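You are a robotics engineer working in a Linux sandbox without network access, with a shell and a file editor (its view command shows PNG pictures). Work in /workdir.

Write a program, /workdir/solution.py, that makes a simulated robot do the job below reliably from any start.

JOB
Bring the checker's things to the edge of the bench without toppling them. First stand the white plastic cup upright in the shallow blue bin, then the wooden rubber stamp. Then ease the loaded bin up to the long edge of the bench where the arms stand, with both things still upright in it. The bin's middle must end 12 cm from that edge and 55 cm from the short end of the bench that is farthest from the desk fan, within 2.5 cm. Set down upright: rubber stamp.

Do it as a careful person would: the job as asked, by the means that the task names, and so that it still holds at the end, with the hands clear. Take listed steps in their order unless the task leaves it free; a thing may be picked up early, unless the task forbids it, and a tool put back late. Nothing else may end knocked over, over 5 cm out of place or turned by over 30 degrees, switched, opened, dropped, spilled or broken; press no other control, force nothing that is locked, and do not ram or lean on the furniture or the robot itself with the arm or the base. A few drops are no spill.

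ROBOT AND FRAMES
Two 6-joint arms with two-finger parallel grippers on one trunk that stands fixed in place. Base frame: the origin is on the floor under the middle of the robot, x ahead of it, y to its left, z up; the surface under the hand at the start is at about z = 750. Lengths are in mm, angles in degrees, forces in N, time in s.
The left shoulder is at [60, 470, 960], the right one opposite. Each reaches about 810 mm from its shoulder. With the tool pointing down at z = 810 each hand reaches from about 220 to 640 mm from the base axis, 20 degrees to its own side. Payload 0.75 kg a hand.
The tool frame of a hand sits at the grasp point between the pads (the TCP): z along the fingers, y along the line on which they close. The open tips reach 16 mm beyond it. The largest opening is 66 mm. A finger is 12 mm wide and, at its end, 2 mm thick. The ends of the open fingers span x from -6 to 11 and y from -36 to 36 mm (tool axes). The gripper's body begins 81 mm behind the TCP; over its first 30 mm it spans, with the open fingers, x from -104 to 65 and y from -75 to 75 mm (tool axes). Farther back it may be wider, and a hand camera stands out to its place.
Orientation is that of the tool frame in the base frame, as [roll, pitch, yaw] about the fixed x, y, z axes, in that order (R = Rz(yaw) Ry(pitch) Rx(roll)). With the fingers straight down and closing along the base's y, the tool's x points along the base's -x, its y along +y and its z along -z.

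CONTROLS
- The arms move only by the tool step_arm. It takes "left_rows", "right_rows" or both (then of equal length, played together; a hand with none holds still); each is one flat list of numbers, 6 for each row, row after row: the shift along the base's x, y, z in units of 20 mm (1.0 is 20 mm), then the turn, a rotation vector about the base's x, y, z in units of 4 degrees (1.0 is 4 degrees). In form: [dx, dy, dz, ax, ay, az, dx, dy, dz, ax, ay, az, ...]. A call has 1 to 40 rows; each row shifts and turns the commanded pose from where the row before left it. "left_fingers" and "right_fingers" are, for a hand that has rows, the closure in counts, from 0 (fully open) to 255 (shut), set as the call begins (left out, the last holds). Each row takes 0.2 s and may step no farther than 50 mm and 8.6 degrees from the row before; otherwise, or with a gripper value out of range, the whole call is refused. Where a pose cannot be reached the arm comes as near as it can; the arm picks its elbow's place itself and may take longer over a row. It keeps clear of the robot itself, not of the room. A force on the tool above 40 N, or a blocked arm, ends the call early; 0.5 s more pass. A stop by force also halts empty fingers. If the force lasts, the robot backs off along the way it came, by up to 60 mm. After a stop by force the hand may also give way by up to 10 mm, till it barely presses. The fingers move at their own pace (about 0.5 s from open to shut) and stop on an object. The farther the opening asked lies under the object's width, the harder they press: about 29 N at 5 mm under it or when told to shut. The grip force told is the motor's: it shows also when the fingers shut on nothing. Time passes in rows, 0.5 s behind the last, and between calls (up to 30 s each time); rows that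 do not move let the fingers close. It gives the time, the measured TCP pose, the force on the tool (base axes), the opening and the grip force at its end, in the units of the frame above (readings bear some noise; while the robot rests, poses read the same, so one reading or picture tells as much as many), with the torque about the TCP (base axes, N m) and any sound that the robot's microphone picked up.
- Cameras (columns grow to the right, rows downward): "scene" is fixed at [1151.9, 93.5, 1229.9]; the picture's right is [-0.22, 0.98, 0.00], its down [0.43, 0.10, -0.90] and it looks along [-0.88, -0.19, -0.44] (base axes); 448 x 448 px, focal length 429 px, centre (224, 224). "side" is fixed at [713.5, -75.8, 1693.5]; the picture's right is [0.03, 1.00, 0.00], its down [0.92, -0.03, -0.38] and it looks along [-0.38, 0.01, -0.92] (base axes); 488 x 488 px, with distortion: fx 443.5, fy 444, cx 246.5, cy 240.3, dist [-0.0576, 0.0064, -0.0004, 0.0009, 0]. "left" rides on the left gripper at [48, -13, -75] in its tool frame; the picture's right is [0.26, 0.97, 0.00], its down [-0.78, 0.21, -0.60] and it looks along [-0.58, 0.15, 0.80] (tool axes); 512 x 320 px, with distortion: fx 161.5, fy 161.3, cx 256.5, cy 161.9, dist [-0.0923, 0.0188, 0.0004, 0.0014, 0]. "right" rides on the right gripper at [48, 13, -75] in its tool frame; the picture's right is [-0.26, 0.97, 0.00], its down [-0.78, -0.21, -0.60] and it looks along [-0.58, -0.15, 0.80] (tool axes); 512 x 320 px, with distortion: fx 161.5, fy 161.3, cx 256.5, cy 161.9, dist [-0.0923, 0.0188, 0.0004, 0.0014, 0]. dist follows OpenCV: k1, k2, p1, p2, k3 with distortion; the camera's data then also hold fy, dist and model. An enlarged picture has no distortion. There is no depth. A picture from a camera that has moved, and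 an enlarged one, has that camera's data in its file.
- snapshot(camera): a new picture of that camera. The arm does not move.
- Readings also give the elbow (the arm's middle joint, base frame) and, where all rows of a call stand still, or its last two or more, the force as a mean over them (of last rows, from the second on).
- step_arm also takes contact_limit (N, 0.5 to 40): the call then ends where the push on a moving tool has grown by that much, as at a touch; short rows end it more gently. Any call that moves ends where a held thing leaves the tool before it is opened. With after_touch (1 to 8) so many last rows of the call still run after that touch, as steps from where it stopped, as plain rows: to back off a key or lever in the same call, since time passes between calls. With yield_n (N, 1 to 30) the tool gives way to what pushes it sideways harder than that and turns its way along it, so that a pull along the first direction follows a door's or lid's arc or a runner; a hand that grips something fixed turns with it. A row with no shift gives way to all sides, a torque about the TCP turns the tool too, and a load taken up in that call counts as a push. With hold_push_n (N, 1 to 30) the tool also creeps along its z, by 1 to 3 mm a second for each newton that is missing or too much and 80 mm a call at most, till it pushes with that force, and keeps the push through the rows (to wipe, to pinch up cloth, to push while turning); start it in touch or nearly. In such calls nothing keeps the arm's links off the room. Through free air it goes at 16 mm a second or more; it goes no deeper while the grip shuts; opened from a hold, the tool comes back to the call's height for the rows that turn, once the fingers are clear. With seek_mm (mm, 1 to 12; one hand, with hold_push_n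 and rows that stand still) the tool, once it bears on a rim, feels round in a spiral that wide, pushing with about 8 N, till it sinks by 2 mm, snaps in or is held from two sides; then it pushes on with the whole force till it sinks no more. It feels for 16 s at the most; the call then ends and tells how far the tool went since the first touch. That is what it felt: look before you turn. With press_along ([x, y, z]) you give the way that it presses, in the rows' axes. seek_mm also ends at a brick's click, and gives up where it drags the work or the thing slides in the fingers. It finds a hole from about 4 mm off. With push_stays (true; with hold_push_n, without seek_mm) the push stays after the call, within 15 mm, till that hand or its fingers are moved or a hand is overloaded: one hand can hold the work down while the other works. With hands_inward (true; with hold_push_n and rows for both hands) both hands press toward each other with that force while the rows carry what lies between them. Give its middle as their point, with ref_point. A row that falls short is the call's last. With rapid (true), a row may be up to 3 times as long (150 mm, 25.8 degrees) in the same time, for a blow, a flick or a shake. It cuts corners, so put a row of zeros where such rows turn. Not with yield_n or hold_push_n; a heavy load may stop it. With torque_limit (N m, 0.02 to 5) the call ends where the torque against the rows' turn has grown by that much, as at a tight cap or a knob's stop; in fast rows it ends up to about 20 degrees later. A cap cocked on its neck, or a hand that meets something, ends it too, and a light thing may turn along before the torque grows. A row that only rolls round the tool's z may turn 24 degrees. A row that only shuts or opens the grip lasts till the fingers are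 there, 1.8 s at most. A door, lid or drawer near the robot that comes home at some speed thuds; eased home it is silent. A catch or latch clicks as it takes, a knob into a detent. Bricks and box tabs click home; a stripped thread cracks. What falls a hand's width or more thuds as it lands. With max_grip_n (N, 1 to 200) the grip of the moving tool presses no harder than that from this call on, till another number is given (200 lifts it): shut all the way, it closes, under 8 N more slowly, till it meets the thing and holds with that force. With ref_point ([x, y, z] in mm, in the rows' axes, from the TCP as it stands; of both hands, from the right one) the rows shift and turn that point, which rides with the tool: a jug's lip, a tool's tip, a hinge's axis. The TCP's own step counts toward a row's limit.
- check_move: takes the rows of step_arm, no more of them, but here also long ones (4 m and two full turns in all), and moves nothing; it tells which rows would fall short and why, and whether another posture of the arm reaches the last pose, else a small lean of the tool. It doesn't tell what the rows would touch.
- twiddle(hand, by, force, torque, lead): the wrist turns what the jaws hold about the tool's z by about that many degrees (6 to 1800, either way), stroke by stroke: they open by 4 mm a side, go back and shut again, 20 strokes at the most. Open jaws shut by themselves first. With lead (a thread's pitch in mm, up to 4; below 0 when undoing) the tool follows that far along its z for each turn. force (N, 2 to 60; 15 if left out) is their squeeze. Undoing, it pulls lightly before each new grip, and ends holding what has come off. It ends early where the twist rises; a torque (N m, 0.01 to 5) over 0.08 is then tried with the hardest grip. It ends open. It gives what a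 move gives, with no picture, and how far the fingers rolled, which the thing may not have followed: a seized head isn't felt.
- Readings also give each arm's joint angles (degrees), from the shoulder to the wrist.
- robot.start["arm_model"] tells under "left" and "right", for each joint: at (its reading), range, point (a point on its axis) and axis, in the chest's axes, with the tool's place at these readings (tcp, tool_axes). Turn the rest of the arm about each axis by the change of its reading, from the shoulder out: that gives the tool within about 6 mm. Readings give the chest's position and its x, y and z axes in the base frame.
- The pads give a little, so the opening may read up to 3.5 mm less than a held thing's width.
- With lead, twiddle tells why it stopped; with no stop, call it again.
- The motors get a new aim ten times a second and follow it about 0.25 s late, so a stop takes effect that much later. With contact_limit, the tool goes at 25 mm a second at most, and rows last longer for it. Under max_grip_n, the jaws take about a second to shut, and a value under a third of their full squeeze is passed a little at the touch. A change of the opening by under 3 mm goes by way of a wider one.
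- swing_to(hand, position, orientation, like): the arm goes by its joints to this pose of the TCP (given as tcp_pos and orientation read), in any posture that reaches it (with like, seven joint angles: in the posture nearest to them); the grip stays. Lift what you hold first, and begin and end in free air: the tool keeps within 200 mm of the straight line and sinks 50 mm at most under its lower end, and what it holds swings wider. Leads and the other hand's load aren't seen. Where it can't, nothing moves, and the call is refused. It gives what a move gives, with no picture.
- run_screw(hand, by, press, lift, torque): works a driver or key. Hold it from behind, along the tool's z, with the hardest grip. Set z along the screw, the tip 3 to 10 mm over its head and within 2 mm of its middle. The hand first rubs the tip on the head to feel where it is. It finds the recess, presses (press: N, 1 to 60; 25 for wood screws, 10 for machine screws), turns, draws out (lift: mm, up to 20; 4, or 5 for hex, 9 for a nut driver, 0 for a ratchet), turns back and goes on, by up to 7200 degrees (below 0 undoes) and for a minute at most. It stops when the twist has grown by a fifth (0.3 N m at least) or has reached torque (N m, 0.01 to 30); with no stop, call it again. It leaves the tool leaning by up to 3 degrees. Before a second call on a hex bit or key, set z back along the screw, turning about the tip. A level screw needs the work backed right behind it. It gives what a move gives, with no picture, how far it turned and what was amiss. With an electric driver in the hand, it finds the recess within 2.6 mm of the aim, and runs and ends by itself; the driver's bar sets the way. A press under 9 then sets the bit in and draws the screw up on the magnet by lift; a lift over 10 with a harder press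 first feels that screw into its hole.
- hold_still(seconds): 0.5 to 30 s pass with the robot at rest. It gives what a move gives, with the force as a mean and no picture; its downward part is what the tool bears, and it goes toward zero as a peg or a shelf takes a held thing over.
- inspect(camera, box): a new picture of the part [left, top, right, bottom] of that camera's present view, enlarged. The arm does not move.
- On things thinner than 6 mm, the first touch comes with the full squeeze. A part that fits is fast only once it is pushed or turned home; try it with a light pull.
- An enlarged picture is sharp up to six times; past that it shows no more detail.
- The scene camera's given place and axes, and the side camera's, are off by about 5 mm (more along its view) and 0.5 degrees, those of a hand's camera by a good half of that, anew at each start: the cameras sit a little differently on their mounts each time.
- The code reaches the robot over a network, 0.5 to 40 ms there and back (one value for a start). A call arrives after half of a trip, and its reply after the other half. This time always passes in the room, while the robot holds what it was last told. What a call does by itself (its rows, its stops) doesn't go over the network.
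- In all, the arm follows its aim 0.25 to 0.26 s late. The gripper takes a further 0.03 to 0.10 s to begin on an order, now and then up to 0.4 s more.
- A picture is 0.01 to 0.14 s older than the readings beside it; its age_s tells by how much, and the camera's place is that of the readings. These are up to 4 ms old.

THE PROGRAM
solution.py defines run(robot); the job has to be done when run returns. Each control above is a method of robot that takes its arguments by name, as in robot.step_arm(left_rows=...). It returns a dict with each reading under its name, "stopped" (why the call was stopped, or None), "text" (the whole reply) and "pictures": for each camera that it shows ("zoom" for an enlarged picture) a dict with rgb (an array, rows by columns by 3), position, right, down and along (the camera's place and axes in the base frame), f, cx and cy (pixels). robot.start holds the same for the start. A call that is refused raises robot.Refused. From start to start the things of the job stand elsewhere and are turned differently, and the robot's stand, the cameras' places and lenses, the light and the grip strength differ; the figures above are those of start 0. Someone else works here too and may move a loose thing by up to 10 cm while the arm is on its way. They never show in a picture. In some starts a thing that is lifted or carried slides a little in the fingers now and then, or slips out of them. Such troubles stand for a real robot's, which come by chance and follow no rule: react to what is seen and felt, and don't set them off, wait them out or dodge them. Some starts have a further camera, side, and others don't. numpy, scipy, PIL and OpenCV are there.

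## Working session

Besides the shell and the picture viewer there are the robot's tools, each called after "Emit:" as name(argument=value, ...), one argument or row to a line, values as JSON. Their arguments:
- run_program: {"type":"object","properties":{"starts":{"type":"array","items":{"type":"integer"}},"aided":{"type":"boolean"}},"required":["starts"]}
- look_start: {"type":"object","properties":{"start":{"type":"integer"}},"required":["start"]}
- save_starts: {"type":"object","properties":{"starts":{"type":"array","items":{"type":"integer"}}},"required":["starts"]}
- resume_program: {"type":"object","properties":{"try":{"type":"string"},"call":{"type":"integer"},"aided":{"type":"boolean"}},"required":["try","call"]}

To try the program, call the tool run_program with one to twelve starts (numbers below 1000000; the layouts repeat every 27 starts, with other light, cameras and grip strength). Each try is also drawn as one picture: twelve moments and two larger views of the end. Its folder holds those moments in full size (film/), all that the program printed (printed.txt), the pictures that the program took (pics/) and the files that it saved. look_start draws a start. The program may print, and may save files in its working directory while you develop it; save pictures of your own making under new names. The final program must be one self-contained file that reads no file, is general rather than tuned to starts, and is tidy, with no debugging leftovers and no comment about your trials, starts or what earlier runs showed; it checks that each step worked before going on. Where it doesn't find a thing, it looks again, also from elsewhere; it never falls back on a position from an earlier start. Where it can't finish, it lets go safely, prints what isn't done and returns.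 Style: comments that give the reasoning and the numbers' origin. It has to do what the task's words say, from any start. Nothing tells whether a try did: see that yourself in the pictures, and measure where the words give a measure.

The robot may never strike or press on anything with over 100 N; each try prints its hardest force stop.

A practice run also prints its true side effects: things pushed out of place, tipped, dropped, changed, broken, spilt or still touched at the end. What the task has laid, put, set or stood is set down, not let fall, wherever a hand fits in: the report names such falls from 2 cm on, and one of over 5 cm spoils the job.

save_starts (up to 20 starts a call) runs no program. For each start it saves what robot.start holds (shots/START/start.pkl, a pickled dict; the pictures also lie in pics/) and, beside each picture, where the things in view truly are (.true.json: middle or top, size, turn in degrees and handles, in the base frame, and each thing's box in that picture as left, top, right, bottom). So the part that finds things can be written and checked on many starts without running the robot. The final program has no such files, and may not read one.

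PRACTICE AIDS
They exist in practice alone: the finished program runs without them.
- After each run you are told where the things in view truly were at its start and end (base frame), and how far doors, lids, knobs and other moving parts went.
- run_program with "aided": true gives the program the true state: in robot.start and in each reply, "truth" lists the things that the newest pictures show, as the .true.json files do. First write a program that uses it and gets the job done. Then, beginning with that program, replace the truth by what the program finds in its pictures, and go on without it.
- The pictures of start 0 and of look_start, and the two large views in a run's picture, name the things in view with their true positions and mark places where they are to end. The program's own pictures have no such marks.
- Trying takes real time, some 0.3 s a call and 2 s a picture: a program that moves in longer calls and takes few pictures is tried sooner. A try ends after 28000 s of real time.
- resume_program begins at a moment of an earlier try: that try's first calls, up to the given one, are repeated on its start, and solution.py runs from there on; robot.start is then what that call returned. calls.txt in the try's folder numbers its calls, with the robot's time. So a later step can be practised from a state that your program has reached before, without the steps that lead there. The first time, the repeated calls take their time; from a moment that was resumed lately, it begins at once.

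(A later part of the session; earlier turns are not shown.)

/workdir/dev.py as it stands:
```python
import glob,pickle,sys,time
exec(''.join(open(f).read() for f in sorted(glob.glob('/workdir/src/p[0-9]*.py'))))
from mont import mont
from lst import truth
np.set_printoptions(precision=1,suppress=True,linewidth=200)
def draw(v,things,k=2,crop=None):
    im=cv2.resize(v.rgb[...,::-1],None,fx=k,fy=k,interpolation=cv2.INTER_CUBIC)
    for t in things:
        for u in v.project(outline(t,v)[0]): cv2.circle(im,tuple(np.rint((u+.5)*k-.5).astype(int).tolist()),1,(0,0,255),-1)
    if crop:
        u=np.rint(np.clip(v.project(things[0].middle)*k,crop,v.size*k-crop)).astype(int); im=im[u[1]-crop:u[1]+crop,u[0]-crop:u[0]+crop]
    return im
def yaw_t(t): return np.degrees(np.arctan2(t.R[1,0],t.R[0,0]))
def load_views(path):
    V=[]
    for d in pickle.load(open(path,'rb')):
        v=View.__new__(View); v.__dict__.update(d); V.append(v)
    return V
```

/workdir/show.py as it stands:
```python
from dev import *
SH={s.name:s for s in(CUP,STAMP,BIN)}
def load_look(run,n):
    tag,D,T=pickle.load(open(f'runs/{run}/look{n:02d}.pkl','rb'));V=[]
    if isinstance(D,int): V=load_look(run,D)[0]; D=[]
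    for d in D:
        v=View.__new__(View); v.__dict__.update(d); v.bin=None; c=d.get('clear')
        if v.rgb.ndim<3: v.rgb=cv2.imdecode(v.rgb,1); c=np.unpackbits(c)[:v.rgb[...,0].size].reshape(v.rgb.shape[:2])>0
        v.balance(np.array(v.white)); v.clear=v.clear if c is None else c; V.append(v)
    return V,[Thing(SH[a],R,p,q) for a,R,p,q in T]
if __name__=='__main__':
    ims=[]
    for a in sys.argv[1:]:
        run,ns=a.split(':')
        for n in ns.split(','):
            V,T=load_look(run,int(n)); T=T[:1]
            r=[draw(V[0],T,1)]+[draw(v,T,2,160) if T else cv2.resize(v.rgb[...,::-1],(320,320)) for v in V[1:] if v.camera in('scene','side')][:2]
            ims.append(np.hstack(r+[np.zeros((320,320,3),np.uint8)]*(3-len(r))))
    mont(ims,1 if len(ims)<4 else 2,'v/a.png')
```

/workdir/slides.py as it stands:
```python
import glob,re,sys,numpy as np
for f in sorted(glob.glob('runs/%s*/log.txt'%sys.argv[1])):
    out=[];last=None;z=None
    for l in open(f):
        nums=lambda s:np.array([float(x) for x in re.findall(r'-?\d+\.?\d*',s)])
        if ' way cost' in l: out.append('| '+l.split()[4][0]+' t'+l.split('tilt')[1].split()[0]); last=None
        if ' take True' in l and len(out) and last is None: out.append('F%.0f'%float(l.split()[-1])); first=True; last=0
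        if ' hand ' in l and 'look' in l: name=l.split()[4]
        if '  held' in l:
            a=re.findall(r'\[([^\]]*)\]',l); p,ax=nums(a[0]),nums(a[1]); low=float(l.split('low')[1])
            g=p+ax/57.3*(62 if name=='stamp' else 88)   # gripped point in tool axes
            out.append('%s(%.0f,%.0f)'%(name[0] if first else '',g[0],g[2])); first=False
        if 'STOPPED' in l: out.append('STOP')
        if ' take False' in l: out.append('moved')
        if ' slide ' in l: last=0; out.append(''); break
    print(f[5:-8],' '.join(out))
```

Emit:
run_program(
  starts=[100,101,102,103,104,105,106,107,108,109,110,111],
)

```text
start 100: the program ran to its end; ended at 281 s after 233 calls; force stops 0; side effects: none; picture: runs/019_start100/film.png
truly, at the start (base frame, mm): reject cup middle [304.0, -274.0, 800.0], turned 156.0 degrees; shallow blue bin top [550.0, -155.0, 754.0], turned 180.0 degrees; rubber stamp middle [433.0, 211.0, 788.0], turned 43.0 degrees; shallow bin middle [550.0, -155.0, 789.0], turned 180.0 degrees; bare bench strip top [370.0, -150.0, 750.0], turned 90.0 degrees; dial middle [555.0, 200.0, 798.0], turned to 0.0 degrees (shut 0.0, open 355.0); clockwork timer middle [555.0, 200.0, 767.0], turned -110.0 degrees; nozzle cap middle [635.0, -415.0, 838.0], turned 65.0 degrees; fresh glue bottle middle [635.0, -415.0, 798.0], turned 65.0 degrees; batch card middle [570.0, 340.0, 751.0], turned 94.0 degrees
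truly, at the end (base frame, mm): reject cup middle [380.0, -7.0, 804.0], turned 163.0 degrees; shallow blue bin top [358.0, 83.0, 754.0], turned -180.0 degrees; rubber stamp middle [318.0, 108.0, 792.0], turned -14.0 degrees; shallow bin middle [358.0, 83.0, 789.0], turned -180.0 degrees; bare bench strip top [370.0, -150.0, 750.0], turned 90.0 degrees; bench scale tare button middle [579.0, -695.0, 769.0], slid to -0.0 (shut 0.0, open 2.0); nozzle cap middle [635.0, -415.0, 838.0], turned 65.0 degrees; ink pad middle [595.0, 485.0, 758.0], turned 90.0 degrees
truly, parts that move: dial turns from 0 (shut) to 355 (open) degrees: 0 at the start, 0 to 0 on the way, 0 at the end; bench scale tare button slides from 0 (shut) to 2 (open) mm: -0 at the start, -0 to -0 on the way, -0 at the end
Done: cup and stamp stand in the bin at its place.
goal [359.8  81.2] bin [361.2  87.3]

start 101: the program ran to its end; ended at 299 s after 245 calls; force stops 0; side effects: none; picture: runs/019_start101/film.png
truly, at the start (base frame, mm): reject cup middle [298.0, -392.0, 800.0], turned -86.0 degrees; shallow blue bin top [625.0, -111.0, 754.0], turned -180.0 degrees; rubber stamp middle [439.0, 181.0, 788.0], turned 116.0 degrees; shallow bin middle [625.0, -111.0, 789.0], turned -180.0 degrees; bare bench strip top [370.0, -150.0, 750.0], turned 90.0 degrees; dial middle [555.0, 200.0, 798.0], turned to 0.0 degrees (shut 0.0, open 355.0); clockwork timer middle [555.0, 200.0, 767.0], turned -110.0 degrees; nozzle cap middle [635.0, -415.0, 838.0], turned 65.0 degrees; batch card middle [570.0, 340.0, 751.0], turned 94.0 degrees; fresh glue bottle middle [635.0, -415.0, 798.0], turned 65.0 degrees
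truly, at the end (base frame, mm): reject cup middle [400.0, -14.0, 804.0], turned -75.0 degrees; shallow blue bin top [359.0, 79.0, 754.0], turned 179.0 degrees; rubber stamp middle [314.0, 16.0, 792.0], turned 46.0 degrees; shallow bin middle [359.0, 79.0, 789.0], turned 179.0 degrees; bare bench strip top [370.0, -150.0, 750.0], turned 90.0 degrees; nozzle cap middle [635.0, -415.0, 838.0], turned 65.0 degrees; ink pad middle [595.0, 485.0, 758.0], turned 90.0 degrees
truly, parts that move: dial turns from 0 (shut) to 355 (open) degrees: 0 at the start, 0 to 0 on the way, 0 at the end; bench scale tare button slides from 0 (shut) to 2 (open) mm: -0 at the start, -0 to -0 on the way, -0 at the end
Done: cup and stamp stand in the bin at its place.
goal [358.8  80.9] bin [359.   84.3]

start 102: the program ran to its end; ended at 232 s after 197 calls; force stops 0; side effects: none; picture: runs/019_start102/film.png
truly, at the start (base frame, mm): reject cup middle [417.0, -233.0, 800.0], turned -141.0 degrees; shallow blue bin top [558.0, 27.0, 754.0], turned 180.0 degrees; rubber stamp middle [223.0, 208.0, 788.0], turned 151.0 degrees; shallow bin middle [558.0, 27.0, 789.0], turned 180.0 degrees; bare bench strip top [320.0, -100.0, 750.0], turned 90.0 degrees; dial middle [505.0, 250.0, 798.0], turned to 0.0 degrees (shut 0.0, open 355.0); clockwork timer middle [505.0, 250.0, 767.0], turned -110.0 degrees; batch card middle [520.0, 390.0, 751.0], turned 94.0 degrees
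truly, at the end (base frame, mm): reject cup middle [278.0, 37.0, 804.0], turned -144.0 degrees; shallow blue bin top [311.0, 130.0, 754.0], turned -179.0 degrees; rubber stamp middle [269.0, 218.0, 792.0], turned -164.0 degrees; shallow bin middle [311.0, 130.0, 789.0], turned -179.0 degrees; bare bench strip top [320.0, -100.0, 750.0], turned 90.0 degrees; bench scale tare button middle [529.0, -645.0, 769.0], slid to -0.0 (shut 0.0, open 2.0); ink pad middle [545.0, 535.0, 758.0], turned 90.0 degrees; nozzle cap middle [585.0, -365.0, 838.0], turned 65.0 degrees; batch card middle [520.0, 390.0, 751.0], turned 94.0 degrees; bench scale middle [615.0, -590.0, 759.0], turned -90.0 degrees; nozzle cap middle [650.0, -420.0, 838.0], turned 115.0 degrees; desk fan vanes middle [611.0, -877.0, 1015.0], turned to 0.0 degrees (shut 0.0, open 180.0); fresh glue bottle middle [585.0, -365.0, 798.0], turned 65.0 degrees; dial middle [505.0, 250.0, 798.0], turned to 0.0 degrees (shut 0.0, open 355.0)
truly, parts that move: dial turns from 0 (shut) to 355 (open) degrees: 0 at the start, 0 to 0 on the way, 0 at the end; bench scale tare button slides from 0 (shut) to 2 (open) mm: -0 at the start, -0 to -0 on the way, -0 at the end; desk fan vanes turns from 0 (shut) to 180 (open) degrees: 0 at the start, 0 to 0 on the way, 0 at the end
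Done: cup and stamp stand in the bin at its place.
goal [317.1 130.9] bin [314.6 134.5]

start 103: the program ran to its end; ended at 297 s after 246 calls; force stops 0; side effects: none; picture: runs/019_start103/film.png
truly, at the start (base frame, mm): reject cup middle [410.0, -389.0, 800.0], turned 54.0 degrees; shallow blue bin top [586.0, -159.0, 754.0], turned 180.0 degrees; rubber stamp middle [365.0, 352.0, 788.0], turned -91.0 degrees; shallow bin middle [586.0, -159.0, 789.0], turned 180.0 degrees; bare bench strip top [320.0, -100.0, 750.0], turned 90.0 degrees; nozzle cap middle [585.0, -365.0, 838.0], turned 65.0 degrees; fresh glue bottle middle [585.0, -365.0, 798.0], turned 65.0 degrees; nozzle cap middle [650.0, -420.0, 838.0], turned 115.0 degrees; dial middle [505.0, 250.0, 798.0], turned to 0.0 degrees (shut 0.0, open 355.0); clockwork timer middle [505.0, 250.0, 767.0], turned -110.0 degrees; fresh glue bottle middle [650.0, -420.0, 798.0], turned 115.0 degrees; tyre bag middle [743.0, -312.0, 775.0]; flask lid middle [843.0, -195.0, 947.0], turned 90.0 degrees; vacuum flask middle [843.0, -195.0, 850.0], turned 90.0 degrees; batch card middle [520.0, 390.0, 751.0], turned 94.0 degrees; bench scale middle [615.0, -590.0, 759.0], turned -90.0 degrees
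truly, at the end (base frame, mm): reject cup middle [273.0, 42.0, 804.0], turned 61.0 degrees; shallow blue bin top [312.0, 133.0, 754.0], turned 179.0 degrees; rubber stamp middle [273.0, 178.0, 792.0], turned 179.0 degrees; shallow bin middle [312.0, 133.0, 789.0], turned 179.0 degrees; bare bench strip top [320.0, -100.0, 750.0], turned 90.0 degrees; bench scale tare button middle [529.0, -645.0, 769.0], slid to -0.0 (shut 0.0, open 2.0); ink pad middle [545.0, 535.0, 758.0], turned 90.0 degrees; nozzle cap middle [585.0, -365.0, 838.0], turned 65.0 degrees; batch card middle [520.0, 390.0, 751.0], turned 94.0 degrees; bench scale middle [615.0, -590.0, 759.0], turned -90.0 degrees; nozzle cap middle [650.0, -420.0, 838.0], turned 115.0 degrees; desk fan vanes middle [611.0, -877.0, 1015.0], turned to 0.0 degrees (shut 0.0, open 180.0); fresh glue bottle middle [585.0, -365.0, 798.0], turned 65.0 degrees; dial middle [505.0, 250.0, 798.0], turned to 0.0 degrees (shut 0.0, open 355.0)
truly, parts that move: dial turns from 0 (shut) to 355 (open) degrees: 0 at the start, 0 to 0 on the way, 0 at the end; bench scale tare button slides from 0 (shut) to 2 (open) mm: -0 at the start, -0 to -0 on the way, -0 at the end; desk fan vanes turns from 0 (shut) to 180 (open) degrees: 0 at the start, 0 to 0 on the way, 0 at the end
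Done: cup and stamp stand in the bin at its place.
goal [309.5 132.5] bin [309.5 139.1]

start 104: the program ran to its end; ended at 290 s after 241 calls; force stops 0; side effects: none; picture: runs/019_start104/film.png
truly, at the start (base frame, mm): reject cup middle [394.0, -361.0, 800.0], turned 131.0 degrees; shallow blue bin top [576.0, -167.0, 754.0], turned -180.0 degrees; rubber stamp middle [331.0, 272.0, 788.0], turned 2.0 degrees; shallow bin middle [576.0, -167.0, 789.0], turned -180.0 degrees; bare bench strip top [370.0, -100.0, 750.0], turned 90.0 degrees; dial middle [555.0, 250.0, 798.0], turned to 0.0 degrees (shut 0.0, open 355.0); clockwork timer middle [555.0, 250.0, 767.0], turned -110.0 degrees; nozzle cap middle [635.0, -365.0, 838.0], turned 65.0 degrees; fresh glue bottle middle [635.0, -365.0, 798.0], turned 65.0 degrees; batch card middle [570.0, 390.0, 751.0], turned 94.0 degrees; nozzle cap middle [700.0, -420.0, 838.0], turned 115.0 degrees
truly, at the end (base frame, mm): reject cup middle [383.0, 42.0, 804.0], turned 162.0 degrees; shallow blue bin top [356.0, 132.0, 754.0], turned 180.0 degrees; rubber stamp middle [316.0, 150.0, 792.0], turned -49.0 degrees; shallow bin middle [356.0, 132.0, 789.0], turned 180.0 degrees; bare bench strip top [370.0, -100.0, 750.0], turned 90.0 degrees; bench scale tare button middle [579.0, -645.0, 769.0], slid to -0.0 (shut 0.0, open 2.0); ink pad middle [595.0, 535.0, 758.0], turned 90.0 degrees; batch card middle [570.0, 390.0, 751.0], turned 94.0 degrees; nozzle cap middle [635.0, -365.0, 838.0], turned 65.0 degrees
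truly, parts that move: dial turns from 0 (shut) to 355 (open) degrees: 0 at the start, 0 to 0 on the way, 0 at the end; bench scale tare button slides from 0 (shut) to 2 (open) mm: -0 at the start, -0 to -0 on the way, -0 at the end
Done: cup and stamp stand in the bin at its place.
goal [354.5 128.1] bin [354.5 131.3]

start 105: the program ran to its end; ended at 257 s after 211 calls; force stops 0; side effects: none; picture: runs/019_start105/film.png
truly, at the start (base frame, mm): reject cup middle [314.0, -113.0, 800.0], turned 87.0 degrees; shallow blue bin top [572.0, -1.0, 754.0], turned 180.0 degrees; rubber stamp middle [339.0, 169.0, 788.0], turned 75.0 degrees; shallow bin middle [572.0, -1.0, 789.0], turned 180.0 degrees; bare bench strip top [370.0, -50.0, 750.0], turned 90.0 degrees; dial middle [555.0, 300.0, 798.0], turned to 0.0 degrees (shut 0.0, open 355.0); clockwork timer middle [555.0, 300.0, 767.0], turned -110.0 degrees; nozzle cap middle [635.0, -315.0, 838.0], turned 65.0 degrees; fresh glue bottle middle [635.0, -315.0, 798.0], turned 65.0 degrees; batch card middle [570.0, 440.0, 751.0], turned 94.0 degrees; nozzle cap middle [700.0, -370.0, 838.0], turned 115.0 degrees; fresh glue bottle middle [700.0, -370.0, 798.0], turned 115.0 degrees
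truly, at the end (base frame, mm): reject cup middle [337.0, 86.0, 804.0], turned 100.0 degrees; shallow blue bin top [358.0, 177.0, 754.0], turned 179.0 degrees; rubber stamp middle [318.0, 243.0, 792.0], turned 103.0 degrees; shallow bin middle [358.0, 177.0, 789.0], turned 179.0 degrees; bare bench strip top [370.0, -50.0, 750.0], turned 90.0 degrees; bench scale tare button middle [579.0, -595.0, 769.0], slid to -0.0 (shut 0.0, open 2.0); batch card middle [570.0, 440.0, 751.0], turned 94.0 degrees; ink pad middle [595.0, 585.0, 758.0], turned 90.0 degrees; desk fan vanes middle [661.0, -827.0, 1015.0], turned to 0.0 degrees (shut 0.0, open 180.0); dial middle [555.0, 300.0, 798.0], turned to 0.0 degrees (shut 0.0, open 355.0)
truly, parts that move: dial turns from 0 (shut) to 355 (open) degrees: 0 at the start, 0 to 0 on the way, 0 at the end; bench scale tare button slides from 0 (shut) to 2 (open) mm: -0 at the start, -0 to -0 on the way, -0 at the end; desk fan vanes turns from 0 (shut) to 180 (open) degrees: 0 at the start, 0 to 0 on the way, 0 at the end
Done: cup and stamp stand in the bin at its place.
goal [356.9 174.9] bin [356.5 174.9]

start 106: the program ran to its end; ended at 229 s after 182 calls; force stops 0; side effects: none; picture: runs/019_start106/film.png
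truly, at the start (base frame, mm): reject cup middle [298.0, -228.0, 800.0], turned -127.0 degrees; shallow blue bin top [532.0, -27.0, 754.0], turned 180.0 degrees; rubber stamp middle [347.0, 258.0, 788.0], turned -142.0 degrees; shallow bin middle [532.0, -27.0, 789.0], turned 180.0 degrees; bare bench strip top [320.0, -150.0, 750.0], turned 90.0 degrees; dial middle [505.0, 200.0, 798.0], turned to 0.0 degrees (shut 0.0, open 355.0); clockwork timer middle [505.0, 200.0, 767.0], turned -110.0 degrees; batch card middle [520.0, 340.0, 751.0], turned 94.0 degrees; nozzle cap middle [585.0, -415.0, 838.0], turned 65.0 degrees
truly, at the end (base frame, mm): reject cup middle [294.0, -15.0, 804.0], turned -102.0 degrees; shallow blue bin top [314.0, 74.0, 754.0], turned 179.0 degrees; rubber stamp middle [269.0, 143.0, 792.0], turned -133.0 degrees; shallow bin middle [314.0, 74.0, 789.0], turned 179.0 degrees; bare bench strip top [320.0, -150.0, 750.0], turned 90.0 degrees; nozzle cap middle [585.0, -415.0, 838.0], turned 65.0 degrees; ink pad middle [545.0, 485.0, 758.0], turned 90.0 degrees; nozzle cap middle [650.0, -470.0, 838.0], turned 115.0 degrees; fresh glue bottle middle [585.0, -415.0, 798.0], turned 65.0 degrees; batch card middle [520.0, 340.0, 751.0], turned 94.0 degrees; bench scale middle [615.0, -640.0, 759.0], turned -90.0 degrees
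truly, parts that move: dial turns from 0 (shut) to 355 (open) degrees: 0 at the start, 0 to 0 on the way, 0 at the end; bench scale tare button slides from 0 (shut) to 2 (open) mm: -0 at the start, -0 to -0 on the way, -0 at the end
Done: cup and stamp stand in the bin at its place.
goal [315.4  72.3] bin [316.   73.5]

start 107: the program ran to its end; ended at 243 s after 193 calls; force stops 0; side effects: none; picture: runs/019_start107/film.png
truly, at the start (base frame, mm): reject cup middle [335.0, -234.0, 800.0], turned 169.0 degrees; shallow blue bin top [552.0, -180.0, 754.0], turned 180.0 degrees; rubber stamp middle [357.0, 78.0, 788.0], turned -110.0 degrees; shallow bin middle [552.0, -180.0, 789.0], turned 180.0 degrees; bare bench strip top [370.0, -100.0, 750.0], turned 90.0 degrees; nozzle cap middle [635.0, -365.0, 838.0], turned 65.0 degrees; fresh glue bottle middle [635.0, -365.0, 798.0], turned 65.0 degrees; nozzle cap middle [700.0, -420.0, 838.0], turned 115.0 degrees; fresh glue bottle middle [700.0, -420.0, 798.0], turned 115.0 degrees; dial middle [555.0, 250.0, 798.0], turned to 0.0 degrees (shut 0.0, open 355.0); clockwork timer middle [555.0, 250.0, 767.0], turned -110.0 degrees; bench scale middle [665.0, -590.0, 759.0], turned -90.0 degrees; tyre bag middle [793.0, -312.0, 775.0]
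truly, at the end (base frame, mm): reject cup middle [324.0, 34.0, 804.0], turned 157.0 degrees; shallow blue bin top [361.0, 125.0, 754.0], turned 180.0 degrees; rubber stamp middle [338.0, 166.0, 792.0], turned -135.0 degrees; shallow bin middle [361.0, 125.0, 789.0], turned 180.0 degrees; bare bench strip top [370.0, -100.0, 750.0], turned 90.0 degrees; ink pad middle [595.0, 535.0, 758.0], turned 90.0 degrees; nozzle cap middle [635.0, -365.0, 838.0], turned 65.0 degrees
truly, parts that move: dial turns from 0 (shut) to 355 (open) degrees: 0 at the start, 0 to 0 on the way, 0 at the end; bench scale tare button slides from 0 (shut) to 2 (open) mm: -0 at the start, -0 to -0 on the way, -0 at the end
Done: cup and stamp stand in the bin at its place.
goal [359.  127.6] bin [361.3 126.8]

start 108: the program ran to its end; ended at 235 s after 187 calls; force stops 0; side effects: none; picture: runs/019_start108/film.png
truly, at the start (base frame, mm): reject cup middle [475.0, -343.0, 800.0], turned 58.0 degrees; shallow blue bin top [555.0, -13.0, 754.0], turned 180.0 degrees; rubber stamp middle [398.0, 232.0, 788.0], turned 142.0 degrees; shallow bin middle [555.0, -13.0, 789.0], turned 180.0 degrees; bare bench strip top [370.0, -100.0, 750.0], turned 90.0 degrees; dial middle [555.0, 250.0, 798.0], turned to 0.0 degrees (shut 0.0, open 355.0); clockwork timer middle [555.0, 250.0, 767.0], turned -110.0 degrees; nozzle cap middle [635.0, -365.0, 838.0], turned 65.0 degrees; batch card middle [570.0, 390.0, 751.0], turned 94.0 degrees
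truly, at the end (base frame, mm): reject cup middle [338.0, 44.0, 804.0], turned 94.0 degrees; shallow blue bin top [356.0, 132.0, 754.0], turned 178.0 degrees; rubber stamp middle [318.0, 202.0, 792.0], turned 165.0 degrees; shallow bin middle [356.0, 132.0, 789.0], turned 178.0 degrees; bare bench strip top [370.0, -100.0, 750.0], turned 90.0 degrees; bench scale tare button middle [579.0, -645.0, 769.0], slid to -0.0 (shut 0.0, open 2.0); ink pad middle [595.0, 535.0, 758.0], turned 90.0 degrees; nozzle cap middle [635.0, -365.0, 838.0], turned 65.0 degrees; batch card middle [570.0, 390.0, 751.0], turned 94.0 degrees
truly, parts that move: dial turns from 0 (shut) to 355 (open) degrees: 0 at the start, 0 to 0 on the way, 0 at the end; bench scale tare button slides from 0 (shut) to 2 (open) mm: -0 at the start, -0 to -0 on the way, -0 at the end
Done: cup and stamp stand in the bin at its place.
goal [360.5 126.5] bin [360. 130.]

start 109: the program ran to its end; ended at 286 s after 233 calls; force stops 1, the hardest at 40 N; side effects: none; picture: runs/019_start109/film.png
truly, at the start (base frame, mm): reject cup middle [426.0, -432.0, 800.0], turned -8.0 degrees; shallow blue bin top [567.0, -171.0, 754.0], turned 180.0 degrees; rubber stamp middle [359.0, 212.0, 788.0], turned 106.0 degrees; shallow bin middle [567.0, -171.0, 789.0], turned 180.0 degrees; bare bench strip top [370.0, -150.0, 750.0], turned 90.0 degrees; dial middle [555.0, 200.0, 798.0], turned to 0.0 degrees (shut 0.0, open 355.0); nozzle cap middle [635.0, -415.0, 838.0], turned 65.0 degrees; clockwork timer middle [555.0, 200.0, 767.0], turned -110.0 degrees; fresh glue bottle middle [635.0, -415.0, 798.0], turned 65.0 degrees; nozzle cap middle [700.0, -470.0, 838.0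], turned 115.0 degrees; batch card middle [570.0, 340.0, 751.0], turned 94.0 degrees; fresh glue bottle middle [700.0, -470.0, 798.0], turned 115.0 degrees
truly, at the end (base frame, mm): reject cup middle [376.0, -16.0, 804.0], turned 27.0 degrees; shallow blue bin top [357.0, 76.0, 754.0], turned 179.0 degrees; rubber stamp middle [314.0, 99.0, 792.0], turned 74.0 degrees; shallow bin middle [357.0, 76.0, 789.0], turned 179.0 degrees; bare bench strip top [370.0, -150.0, 750.0], turned 90.0 degrees; bench scale tare button middle [579.0, -695.0, 769.0], slid to -0.0 (shut 0.0, open 2.0); nozzle cap middle [635.0, -415.0, 838.0], turned 65.0 degrees; ink pad middle [595.0, 485.0, 758.0], turned 90.0 degrees
truly, parts that move: dial turns from 0 (shut) to 355 (open) degrees: 0 at the start, 0 to 0 on the way, 0 at the end; bench scale tare button slides from 0 (shut) to 2 (open) mm: -0 at the start, -0 to -0 on the way, -0 at the end
Done: cup and stamp stand in the bin at its place.
goal [359.3  75.6] bin [357.9  77.2]

start 110: the program ran to its end; ended at 230 s after 181 calls; force stops 0; side effects: none; picture: runs/019_start110/film.png
truly, at the start (base frame, mm): reject cup middle [477.0, -367.0, 800.0], turned -57.0 degrees; shallow blue bin top [545.0, -66.0, 754.0], turned -180.0 degrees; rubber stamp middle [337.0, 293.0, 788.0], turned 65.0 degrees; shallow bin middle [545.0, -66.0, 789.0], turned -180.0 degrees; bare bench strip top [370.0, -100.0, 750.0], turned 90.0 degrees; nozzle cap middle [635.0, -365.0, 838.0], turned 65.0 degrees; fresh glue bottle middle [635.0, -365.0, 798.0], turned 65.0 degrees; dial middle [555.0, 250.0, 798.0], turned to 0.0 degrees (shut 0.0, open 355.0); nozzle cap middle [700.0, -420.0, 838.0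], turned 115.0 degrees; clockwork timer middle [555.0, 250.0, 767.0], turned -110.0 degrees; fresh glue bottle middle [700.0, -420.0, 798.0], turned 115.0 degrees
truly, at the end (base frame, mm): reject cup middle [317.0, 37.0, 804.0], turned -40.0 degrees; shallow blue bin top [357.0, 129.0, 754.0], turned 179.0 degrees; rubber stamp middle [355.0, 195.0, 792.0], turned 60.0 degrees; shallow bin middle [357.0, 129.0, 789.0], turned 179.0 degrees; bare bench strip top [370.0, -100.0, 750.0], turned 90.0 degrees; ink pad middle [595.0, 535.0, 758.0], turned 90.0 degrees; batch card middle [570.0, 390.0, 751.0], turned 94.0 degrees; nozzle cap middle [635.0, -365.0, 838.0], turned 65.0 degrees
truly, parts that move: dial turns from 0 (shut) to 355 (open) degrees: 0 at the start, 0 to 0 on the way, 0 at the end; bench scale tare button slides from 0 (shut) to 2 (open) mm: -0 at the start, -0 to -0 on the way, -0 at the end
Done: cup and stamp stand in the bin at its place.
goal [358.1 129.1] bin [357.2 132. ]

start 111: the program ran to its end; ended at 292 s after 246 calls; force stops 0; side effects: none; picture: runs/019_start111/film.png
truly, at the start (base frame, mm): reject cup middle [299.0, -192.0, 800.0], turned -3.0 degrees; shallow blue bin top [578.0, -143.0, 754.0], turned 180.0 degrees; rubber stamp middle [340.0, 204.0, 788.0], turned 15.0 degrees; shallow bin middle [578.0, -143.0, 789.0], turned 180.0 degrees; bare bench strip top [370.0, -150.0, 750.0], turned 90.0 degrees; dial middle [555.0, 200.0, 798.0], turned to 0.0 degrees (shut 0.0, open 355.0); clockwork timer middle [555.0, 200.0, 767.0], turned -110.0 degrees; batch card middle [570.0, 340.0, 751.0], turned 94.0 degrees
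truly, at the end (base frame, mm): reject cup middle [313.0, -11.0, 804.0], turned -15.0 degrees; shallow blue bin top [353.0, 80.0, 754.0], turned 178.0 degrees; rubber stamp middle [311.0, 121.0, 792.0], turned -34.0 degrees; shallow bin middle [353.0, 80.0, 789.0], turned 178.0 degrees; bare bench strip top [370.0, -150.0, 750.0], turned 90.0 degrees; nozzle cap middle [635.0, -415.0, 838.0], turned 65.0 degrees; ink pad middle [595.0, 485.0, 758.0], turned 90.0 degrees; fresh glue bottle middle [635.0, -415.0, 798.0], turned 65.0 degrees
truly, parts that move: dial turns from 0 (shut) to 355 (open) degrees: 0 at the start, 0 to 0 on the way, 0 at the end; bench scale tare button slides from 0 (shut) to 2 (open) mm: -0 at the start, -0 to -0 on the way, -0 at the end
Done: cup and stamp stand in the bin at its place.
goal [356.6  77.2] bin [351.1  81.1]
```

```bash
cd /workdir; grep -B12 -A8 STOPPED runs/019_start109/log.txt | cut -c1-330; python3 slides.py 019
```

```text
 320  reg right [0. 0. 0.] [-0.  0. -0.]
 321 look 31 hand stamp [ 526.6 -143.4  775.7] tilt 4.2 yaw 73.9 q 0.82;
 321   held [ 4.7  0.  40.5] [ -0.5  -0.1 -57.3] gap 24.0 slid 2.32 low 773.52
 324  move right [ 529.8 -141.7  793.6] [-0.8 -0.2  2.8] [ 0.5 -0.   0.1]
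 324  reg right [0. 0. 0.] [-0. -0.  0.]
 326 look 32 hand stamp [ 525.5 -144.7  755.9] tilt 1.5 yaw 75.3 q 0.83;
 326   held [ 5.   0.3 40.5] [ -2.8  -0.1 -57.2] gap 24.0 slid 1.54 low 754.93
 329  move right [ 528.1 -143.8  845. ] [ -4.1  -2.9 -27.6] [-1.6  2.3  0.1]
 331  move right [ 528.1 -143.8  900. ] [5.2 2.7 0.6] [0.  0.1 0. ]
 331  reg right [-0.9 -0.2  0.3] [ 0.  -0.1 -0.1]
 333 look 33 ok stamp [ 524.1 -147.7  754. ] tilt 0.0 yaw 75.7 q 0.77;
 333 slide cost 0.4 right [ 468.6 -168.3  816. ] yaw 90 tilt 0 [-205.6   -1.4   -0. ]
 335 STOPPED stopped in row 2 (right hand): the force on the tool passed its limit at 40 N (the readings are from after the stop); the commanded pose is now the measured one 40.0
 338  move right [ 468.6 -168.3  900. ] [ 0.2  0.7 -0.3] [ 0.  -0.   0.6]
 338  reg right [-0.3  0.1  0.1] [-0.1 -0.1  0. ]
 340 look 34 ok bin [ 567.3 -166.3  750. ] tilt 0.0 yaw 0.0 q 0.73;
 344  move right [ 469.3 -167.   872. ] [-1.3 -0.1 -1.4] [-0.3  0.3 -0.1]
 345  reg right [-0.4  0.3  0.2] [-0.1 -0.1  0. ]
 346 look 35 ok bin [ 567.2 -167.7  750. ] tilt 0.0 yaw -0.1 q 0.72;
 349  move right [ 469.2 -168.4  816. ] [1.  0.6 0.4] [ 0.3 -0.2  0.2]
 349  reg right [0. 0. 0.] [-0.  0.  0.]
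019_start100 | r t11 F28 c(2,-3) (2,-3) (3,-3) (3,-3) (3,-3) | l t10 F28 s(-2,-23) (-3,-22) (-3,-22) (-2,-23) (-1,-23) | r t10 F29 s(-2,-20) (-3,-20) (-2,-20) (-4,-19) (-4,-19) 
019_start101 | r t30 F33 c(2,-1) (2,-1) (3,-2) (3,-2) (3,-2) | l t0 F33 s(-2,-23) (-2,-23) (-2,-23) (-2,-23) (-1,-23) | r t20 F33 s(-4,-21) (-4,-22) (-3,-22) (-4,-21) (-4,-21) (-4,-21) 
019_start102 | r t30 F29 c(1,-1) (2,-1) (1,-1) (1,-1) (1,-1) | l t20 F29 s(6,8) (7,8) (7,8) (6,8) (6,8) (6,8) 
019_start103 | r t11 F33 c(1,-2) (2,-2) (1,-2) (2,-2) (2,-2) | l t0 F33 s(1,-21) (1,-21) (1,-21) (3,-21) (4,-21) | r t20 F33 s(-4,-20) (-4,-20) (-5,-19) (-6,-19) (-6,-19) 
019_start104 | r t11 F23 c(1,-2) (2,-3) (2,-3) (2,-3) (2,-3) | l t0 F23 s(-0,-19) (-0,-19) (-1,-19) (-0,-19) (0,-19) | r t20 F23 s(-3,-21) (-3,-21) (-3,-20) (-3,-21) (-3,-21) 
019_start105 | r t20 moved | r t20 F33 c(-1,-5) (-0,-5) (1,-5) (1,-6) (1,-6) | l t20 F33 s(-3,-21) (-3,-21) (-4,-21) (-5,-20) (-10,-18) (-10,-18) 
019_start106 | r t11 F33 c(1,-2) (2,-1) (3,-1) (3,-1) (3,-2) | l t20 F33 s(-3,-20) (-3,-20) (-3,-19) (2,-21) (0,-20) 
019_start107 | r t4 F33 c(2,-0) (2,-0) (3,-1) (3,-0) (3,-0) | r t20 F33 s(-3,-21) (-3,-20) (-4,-20) (-5,-20) (-4,-20) 
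019_start108 | r t20 F27 c(0,-3) (1,-3) (2,-3) (2,-3) (2,-3) | l t20 F27 s(-4,-20) (-5,-20) (-5,-20) (-3,-21) (-2,-21) 
019_start109 | r t11 F21 c(0,-3) (1,-3) (1,-3) (1,-3) (1,-3) | l t10 F21 s(-3,-21) (-3,-20) (-3,-20) (-3,-20) (-1,-20) | r t10 F21 s(-1,-21) (2,-21) (1,-21) (4,-22) (2,-21) 
019_start110 | r t11 F32 c(1,-4) (2,-4) (2,-4) (2,-4) (3,-4) | l t30 F33 s(-3,-20) (-3,-20) (-4,-19) (-4,-19) (-4,-19) 
019_start111 | r t11 moved | r t11 F28 c(2,-2) (2,-2) (2,-2) (3,-3) (3,-3) | l t0 F28 s(1,-22) (1,-22) (-0,-22) (1,-22) (1,-22) | r t20 F28 s(-3,-23) (-3,-23) (-3,-22) (-3,-21) (-3,-21) 
```

```bash
cd /workdir && grep -A40 "way cost.*left" runs/019_start102/log.txt | grep -v " reg " | cut -c1-130 | head -32; python3 show.py 019_start102:16,17,18,19
```

```text
 149 way cost 1.3 left [226.7 208.  791.8] yaw -76 tilt 20 
 152  move right [ 310. -560. 1060.] [ 3.8  3.8 27.8] [ 0.5 -2.5 -0. ]
 156  move left [226.7 208.  900. ] [-0.  -1.1  1.1] [-0.2 -0.2 -0.1]
 161 look 14 ok stamp [226.5 210.8 750. ] tilt 0.0 yaw 150.7 q 0.76;
 163  move left [227.6 206.5 847.8] [-0.7  0.4 -0.6] [-0.2  0.2  0.2]
 170 look 15 ok stamp [226.6 210.4 750. ] tilt 0.0 yaw 150.5 q 0.79;
 173  move left [227.7 206.1 791.8] [-0.4  0.8 31.3] [-0.   0.1  0.2]
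 180 look 16 ok stamp [227. 210. 750.] tilt 0.0 yaw 150.2 q 0.79;
 183  move left [228.1 205.7 791.8] [-1.3  2.1 30.2] [0.1 0.3 0.2]
 184 take True 27.9 28.8
 186  move left [226.8 207.8 847. ] [ -4.5   5.2 -11.2] [ 1.6  1.2 -0.2]
 190 look 17 hand stamp [220.4 217.  764.2] tilt 1.4 yaw 149.9 q 0.79;
 190   held [26.4  0.4 67. ] [-18.6   0.  -54.2] gap 27.9 slid 1.18 low 763.56
 192  move left [226.8 207.8 942. ] [ 2.  -2.9 -1. ] [-0.2  0.2 -0. ]
 196 look 18 hand stamp [227.6 207.  869.1] tilt 1.5 yaw 149.6 q 0.81;
 196   held [26.9 -0.1 66.8] [-18.4   0.2 -54.3] gap 27.9 slid 1.96 low 868.63
 196 lift True
 200  move left [524.1 117.7 945.9] [ 0.2 -3.2  3.1] [ 0.6 -1.3 -0.2]
 203 look 19 hand stamp [523.5 118.2 876.6] tilt 2.1 yaw -165.2 q 0.65;
 203   held [26.5  0.5 67. ] [-18.1  -0.  -54.4] gap 27.9 slid 1.92 low 875.63
 203 look 20 ok bin [559.9  31.8 750. ] tilt 0.0 yaw -0.1 q 0.73;
 209  move left [524.  117.5 845.9] [-0.1  1.  -2.7] [0.2 0.1 0.1]
 214 look 21 hand stamp [519.5 120.8 772. ] tilt 1.8 yaw -165.2 q 0.80;
 214   held [27.1  0.6 66.8] [-19.4  -0.1 -53.9] gap 27.9 slid 0.9 low 771.31
 216  move left [523.1 118.  825. ] [ 3.2 -1.4  7.1] [-0.3 -0.4  0.2]
 219 look 22 hand stamp [524.8 118.2 759.8] tilt 1.2 yaw -164.6 q 0.80;
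 219   held [27.1  0.8 66.8] [-19.4  -0.2 -53.9] gap 27.9 slid 0.77 low 759.59
 221  move left [523. 118. 825.] [ 1.7 -0.6  1.3] [-0.3 -0.4 -0.3]
 223 look 23 hand stamp [522.6 119.4 754. ] tilt 1.1 yaw -165.4 q 0.78;
 223   held [27.8  0.8 66.5] [-19.8  -0.2 -53.7] gap 27.9 slid 0.97 low 754.01
 225  move left [525.  117.5 828.5] [-0.6  0.2 -3. ] [-0.   0.1  0. ]
 228  move left [522.9 118.8 879.2] [ -4.    4.2 -24.5] [1.7 1.9 0.2]
```

View /workdir/v/a.png

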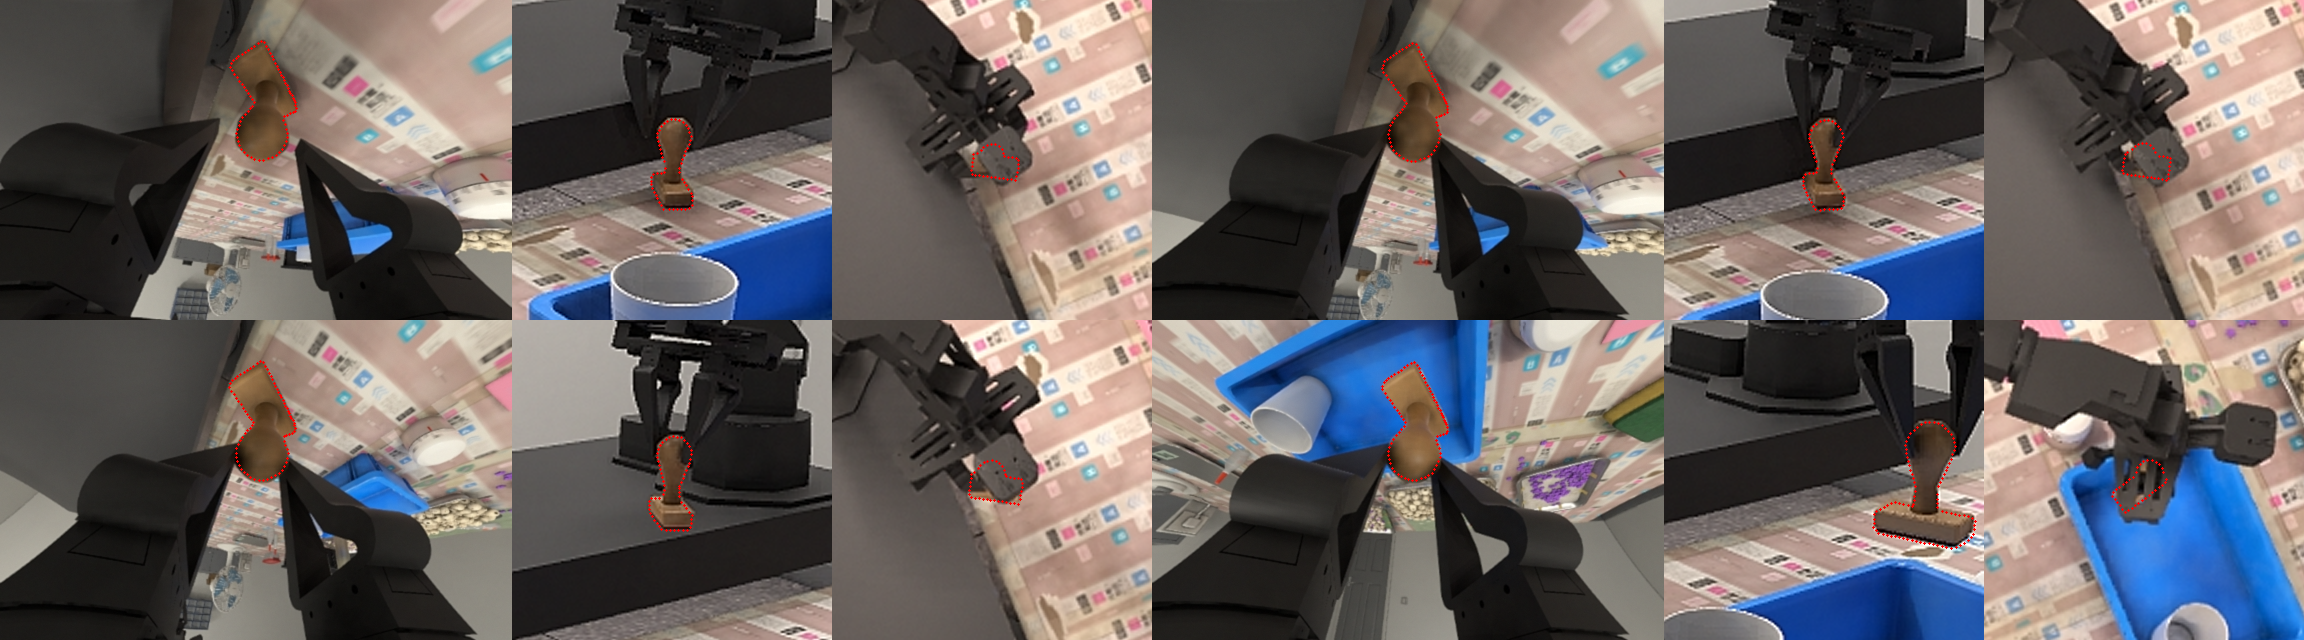

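```bash
cd /workdir && ls && wc -l src/*.py && cat build.sh && cat debug.py && cat ed.py
```

```text
build.sh
debug.py
dev.py
ed.py
geo.py
lst.py
mont.py
old
pics
runs
score.py
shots
show.py
slides.py
solution.py
src
start0
t1.py
t10.py
t11.py
t12.py
t13.py
t14.py
t15.py
t16.py
t17.py
t2.py
t20.py
t21.py
t22.py
t23.py
t24.py
t25.py
t3.py
t30.py
t31.py
t32.py
t33.py
t34.py
t35.py
t4.py
t5.py
t6.py
t7.py
t8.py
t9.py
v
x_body.py
x_drop.py
x_pad.py
  154 src/p1_views.py
  129 src/p2_map.py
  336 src/p3_things.py
  246 src/p4_arm.py
  102 src/p5_room.py
   92 src/p6_bench.py
  273 src/p7_plan.py
  417 src/p8_job.py
 1749 total
# sh build.sh [debug.py [more.py]] : without arguments the clean program
cat src/p*.py "$@" > solution.py


# ---- debug appendix ----
import time as _time, pickle as _pickle, resource as _res
np.set_printoptions(precision=1,suppress=True,linewidth=200)
_T0=_time.time(); _N=[0]
def LOG(*a):
    with open('log.txt','a') as f: print('%4.0f'%(_time.time()-_T0),*[round(float(x),2) if isinstance(x,(float,np.floating)) else x for x in a],file=f)
def _t(t): return '%s %s tilt %.1f yaw %.1f q %.2f;'%(t.shape.name,t.p,t.tilt,np.degrees(np.arctan2(t.R[1,0],t.R[0,0])),t.quality)
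_last=[None]
def KEEP(views,things,tag):
    _N[0]+=1
    same=_last[0] is not None and _last[0][0]==[id(v) for v in views] and _last[0][2] is views[0]
    D=_last[0][1] if same else [{k:(cv2.imencode('.png',x)[1] if k=='rgb' else np.packbits(x) if k=='clear' else x) for k,x in v.__dict__.items() if k not in('likeness','tints','cloth','by_bin','bin')} for v in views]
    if not same: _last[0]=([id(v) for v in views],_N[0],views[0])
    _pickle.dump((tag,D,[(t.shape.name,t.R,t.p,t.quality) for t in things]),open('look%02d.pkl'%_N[0],'wb'))
    LOG('look',_N[0],tag,_t(things[0]) if things else '')
def _wrap(owner,name,after):
    f=getattr(owner,name) if owner else globals()[name]
    def g(*a,**k):
        r=f(*a,**k); after(r,*a,**k); return r
    setattr(owner,name,g) if owner else globals().__setitem__(name,g)
_wrap(Job,'locate',lambda r,j,s,v,anywhere=False:KEEP(v,([j.things[s]] if s in j.things else [])+j.others(s),'ok' if r else 'MISS '+s.name))
_wrap(Job,'see_in_hand',lambda r,j:(KEEP(r,[j.things[j.held.shape]]+j.others(j.held.shape),'hand'),LOG('  held',j.held.p,j.held.R[:,2]*57.3,'gap',j.grip.arm.gap,'slid',np.linalg.norm(j.held.placed(j.grip.found.local(j.grip.p))),'low',j.things[j.held.shape].lowest)))
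_wrap(Job,'take',lambda r,j,s,w:LOG('take',r,w.arm.gap,w.arm.readings[w.arm.name+'_finger_force']))
_wrap(Job,'finish',lambda r,j:(LOG('END',*map(_t,j.things.values()),'goal',j.goal,'MB',_res.getrusage(0).ru_maxrss//1024),print('goal',j.goal,'bin',j.things[BIN].p[:2])))
_wrap(Arm,'move',lambda r,a,R,p,*x,**k:LOG(' move',a.name,p,a.pose[1]-p,np.degrees(rotvec_of(a.pose[0]@R.T))))
_wrap(Arm,'step',lambda r,a,**k:r and LOG('STOPPED',r,a.gap))
_wrap(Room,'picture',lambda v,r,c:c in r.arms and LOG(' reg',c,v.C-v.C0,np.degrees(rotvec_of(v.R@v.R0.T))))
_w=lambda w:'cost %.1f %s %s yaw %.0f tilt %.0f'%(w.cost,w.arm.name,w.p,np.degrees(yaw_of(w.R)),np.degrees(np.arccos(min(1,-w.R[2,2]))))
_wrap(None,'plan_transfer',lambda r,*a:LOG('way',_w(r[0]),'RELAY' if r[1] else ''))
_wrap(None,'plan_righting',lambda r,*a:LOG('righting way',r[0] and _w(r[0])))
_wrap(Job,'lift',lambda r,*a:LOG('lift',r))
_wrap(None,'plan_slide',lambda r,*a:LOG('slide',_w(r[0]),r[1]))
_wrap(None,'line_through',lambda r,p,n:LOG('edge',r[0]*57.3,r[1],np.rint(p@r[0]-r[1]).astype(int)))
_wrap(None,'fan_evidence',lambda r,v:LOG('fan',v.camera,r.max()))
_init=Trouble.__init__
def _ti(self,*a): _init(self,*a); LOG('TROUBLE',*a)
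Trouble.__init__=_ti
def sub(s,old,new):
    assert s.count(old)==1,(s.count(old),old)
    return s.replace(old,new)
def head(t): return '\n\n# '+'-'*117+'\n# '+t+'\n# '+'-'*117+'\n\n'
```

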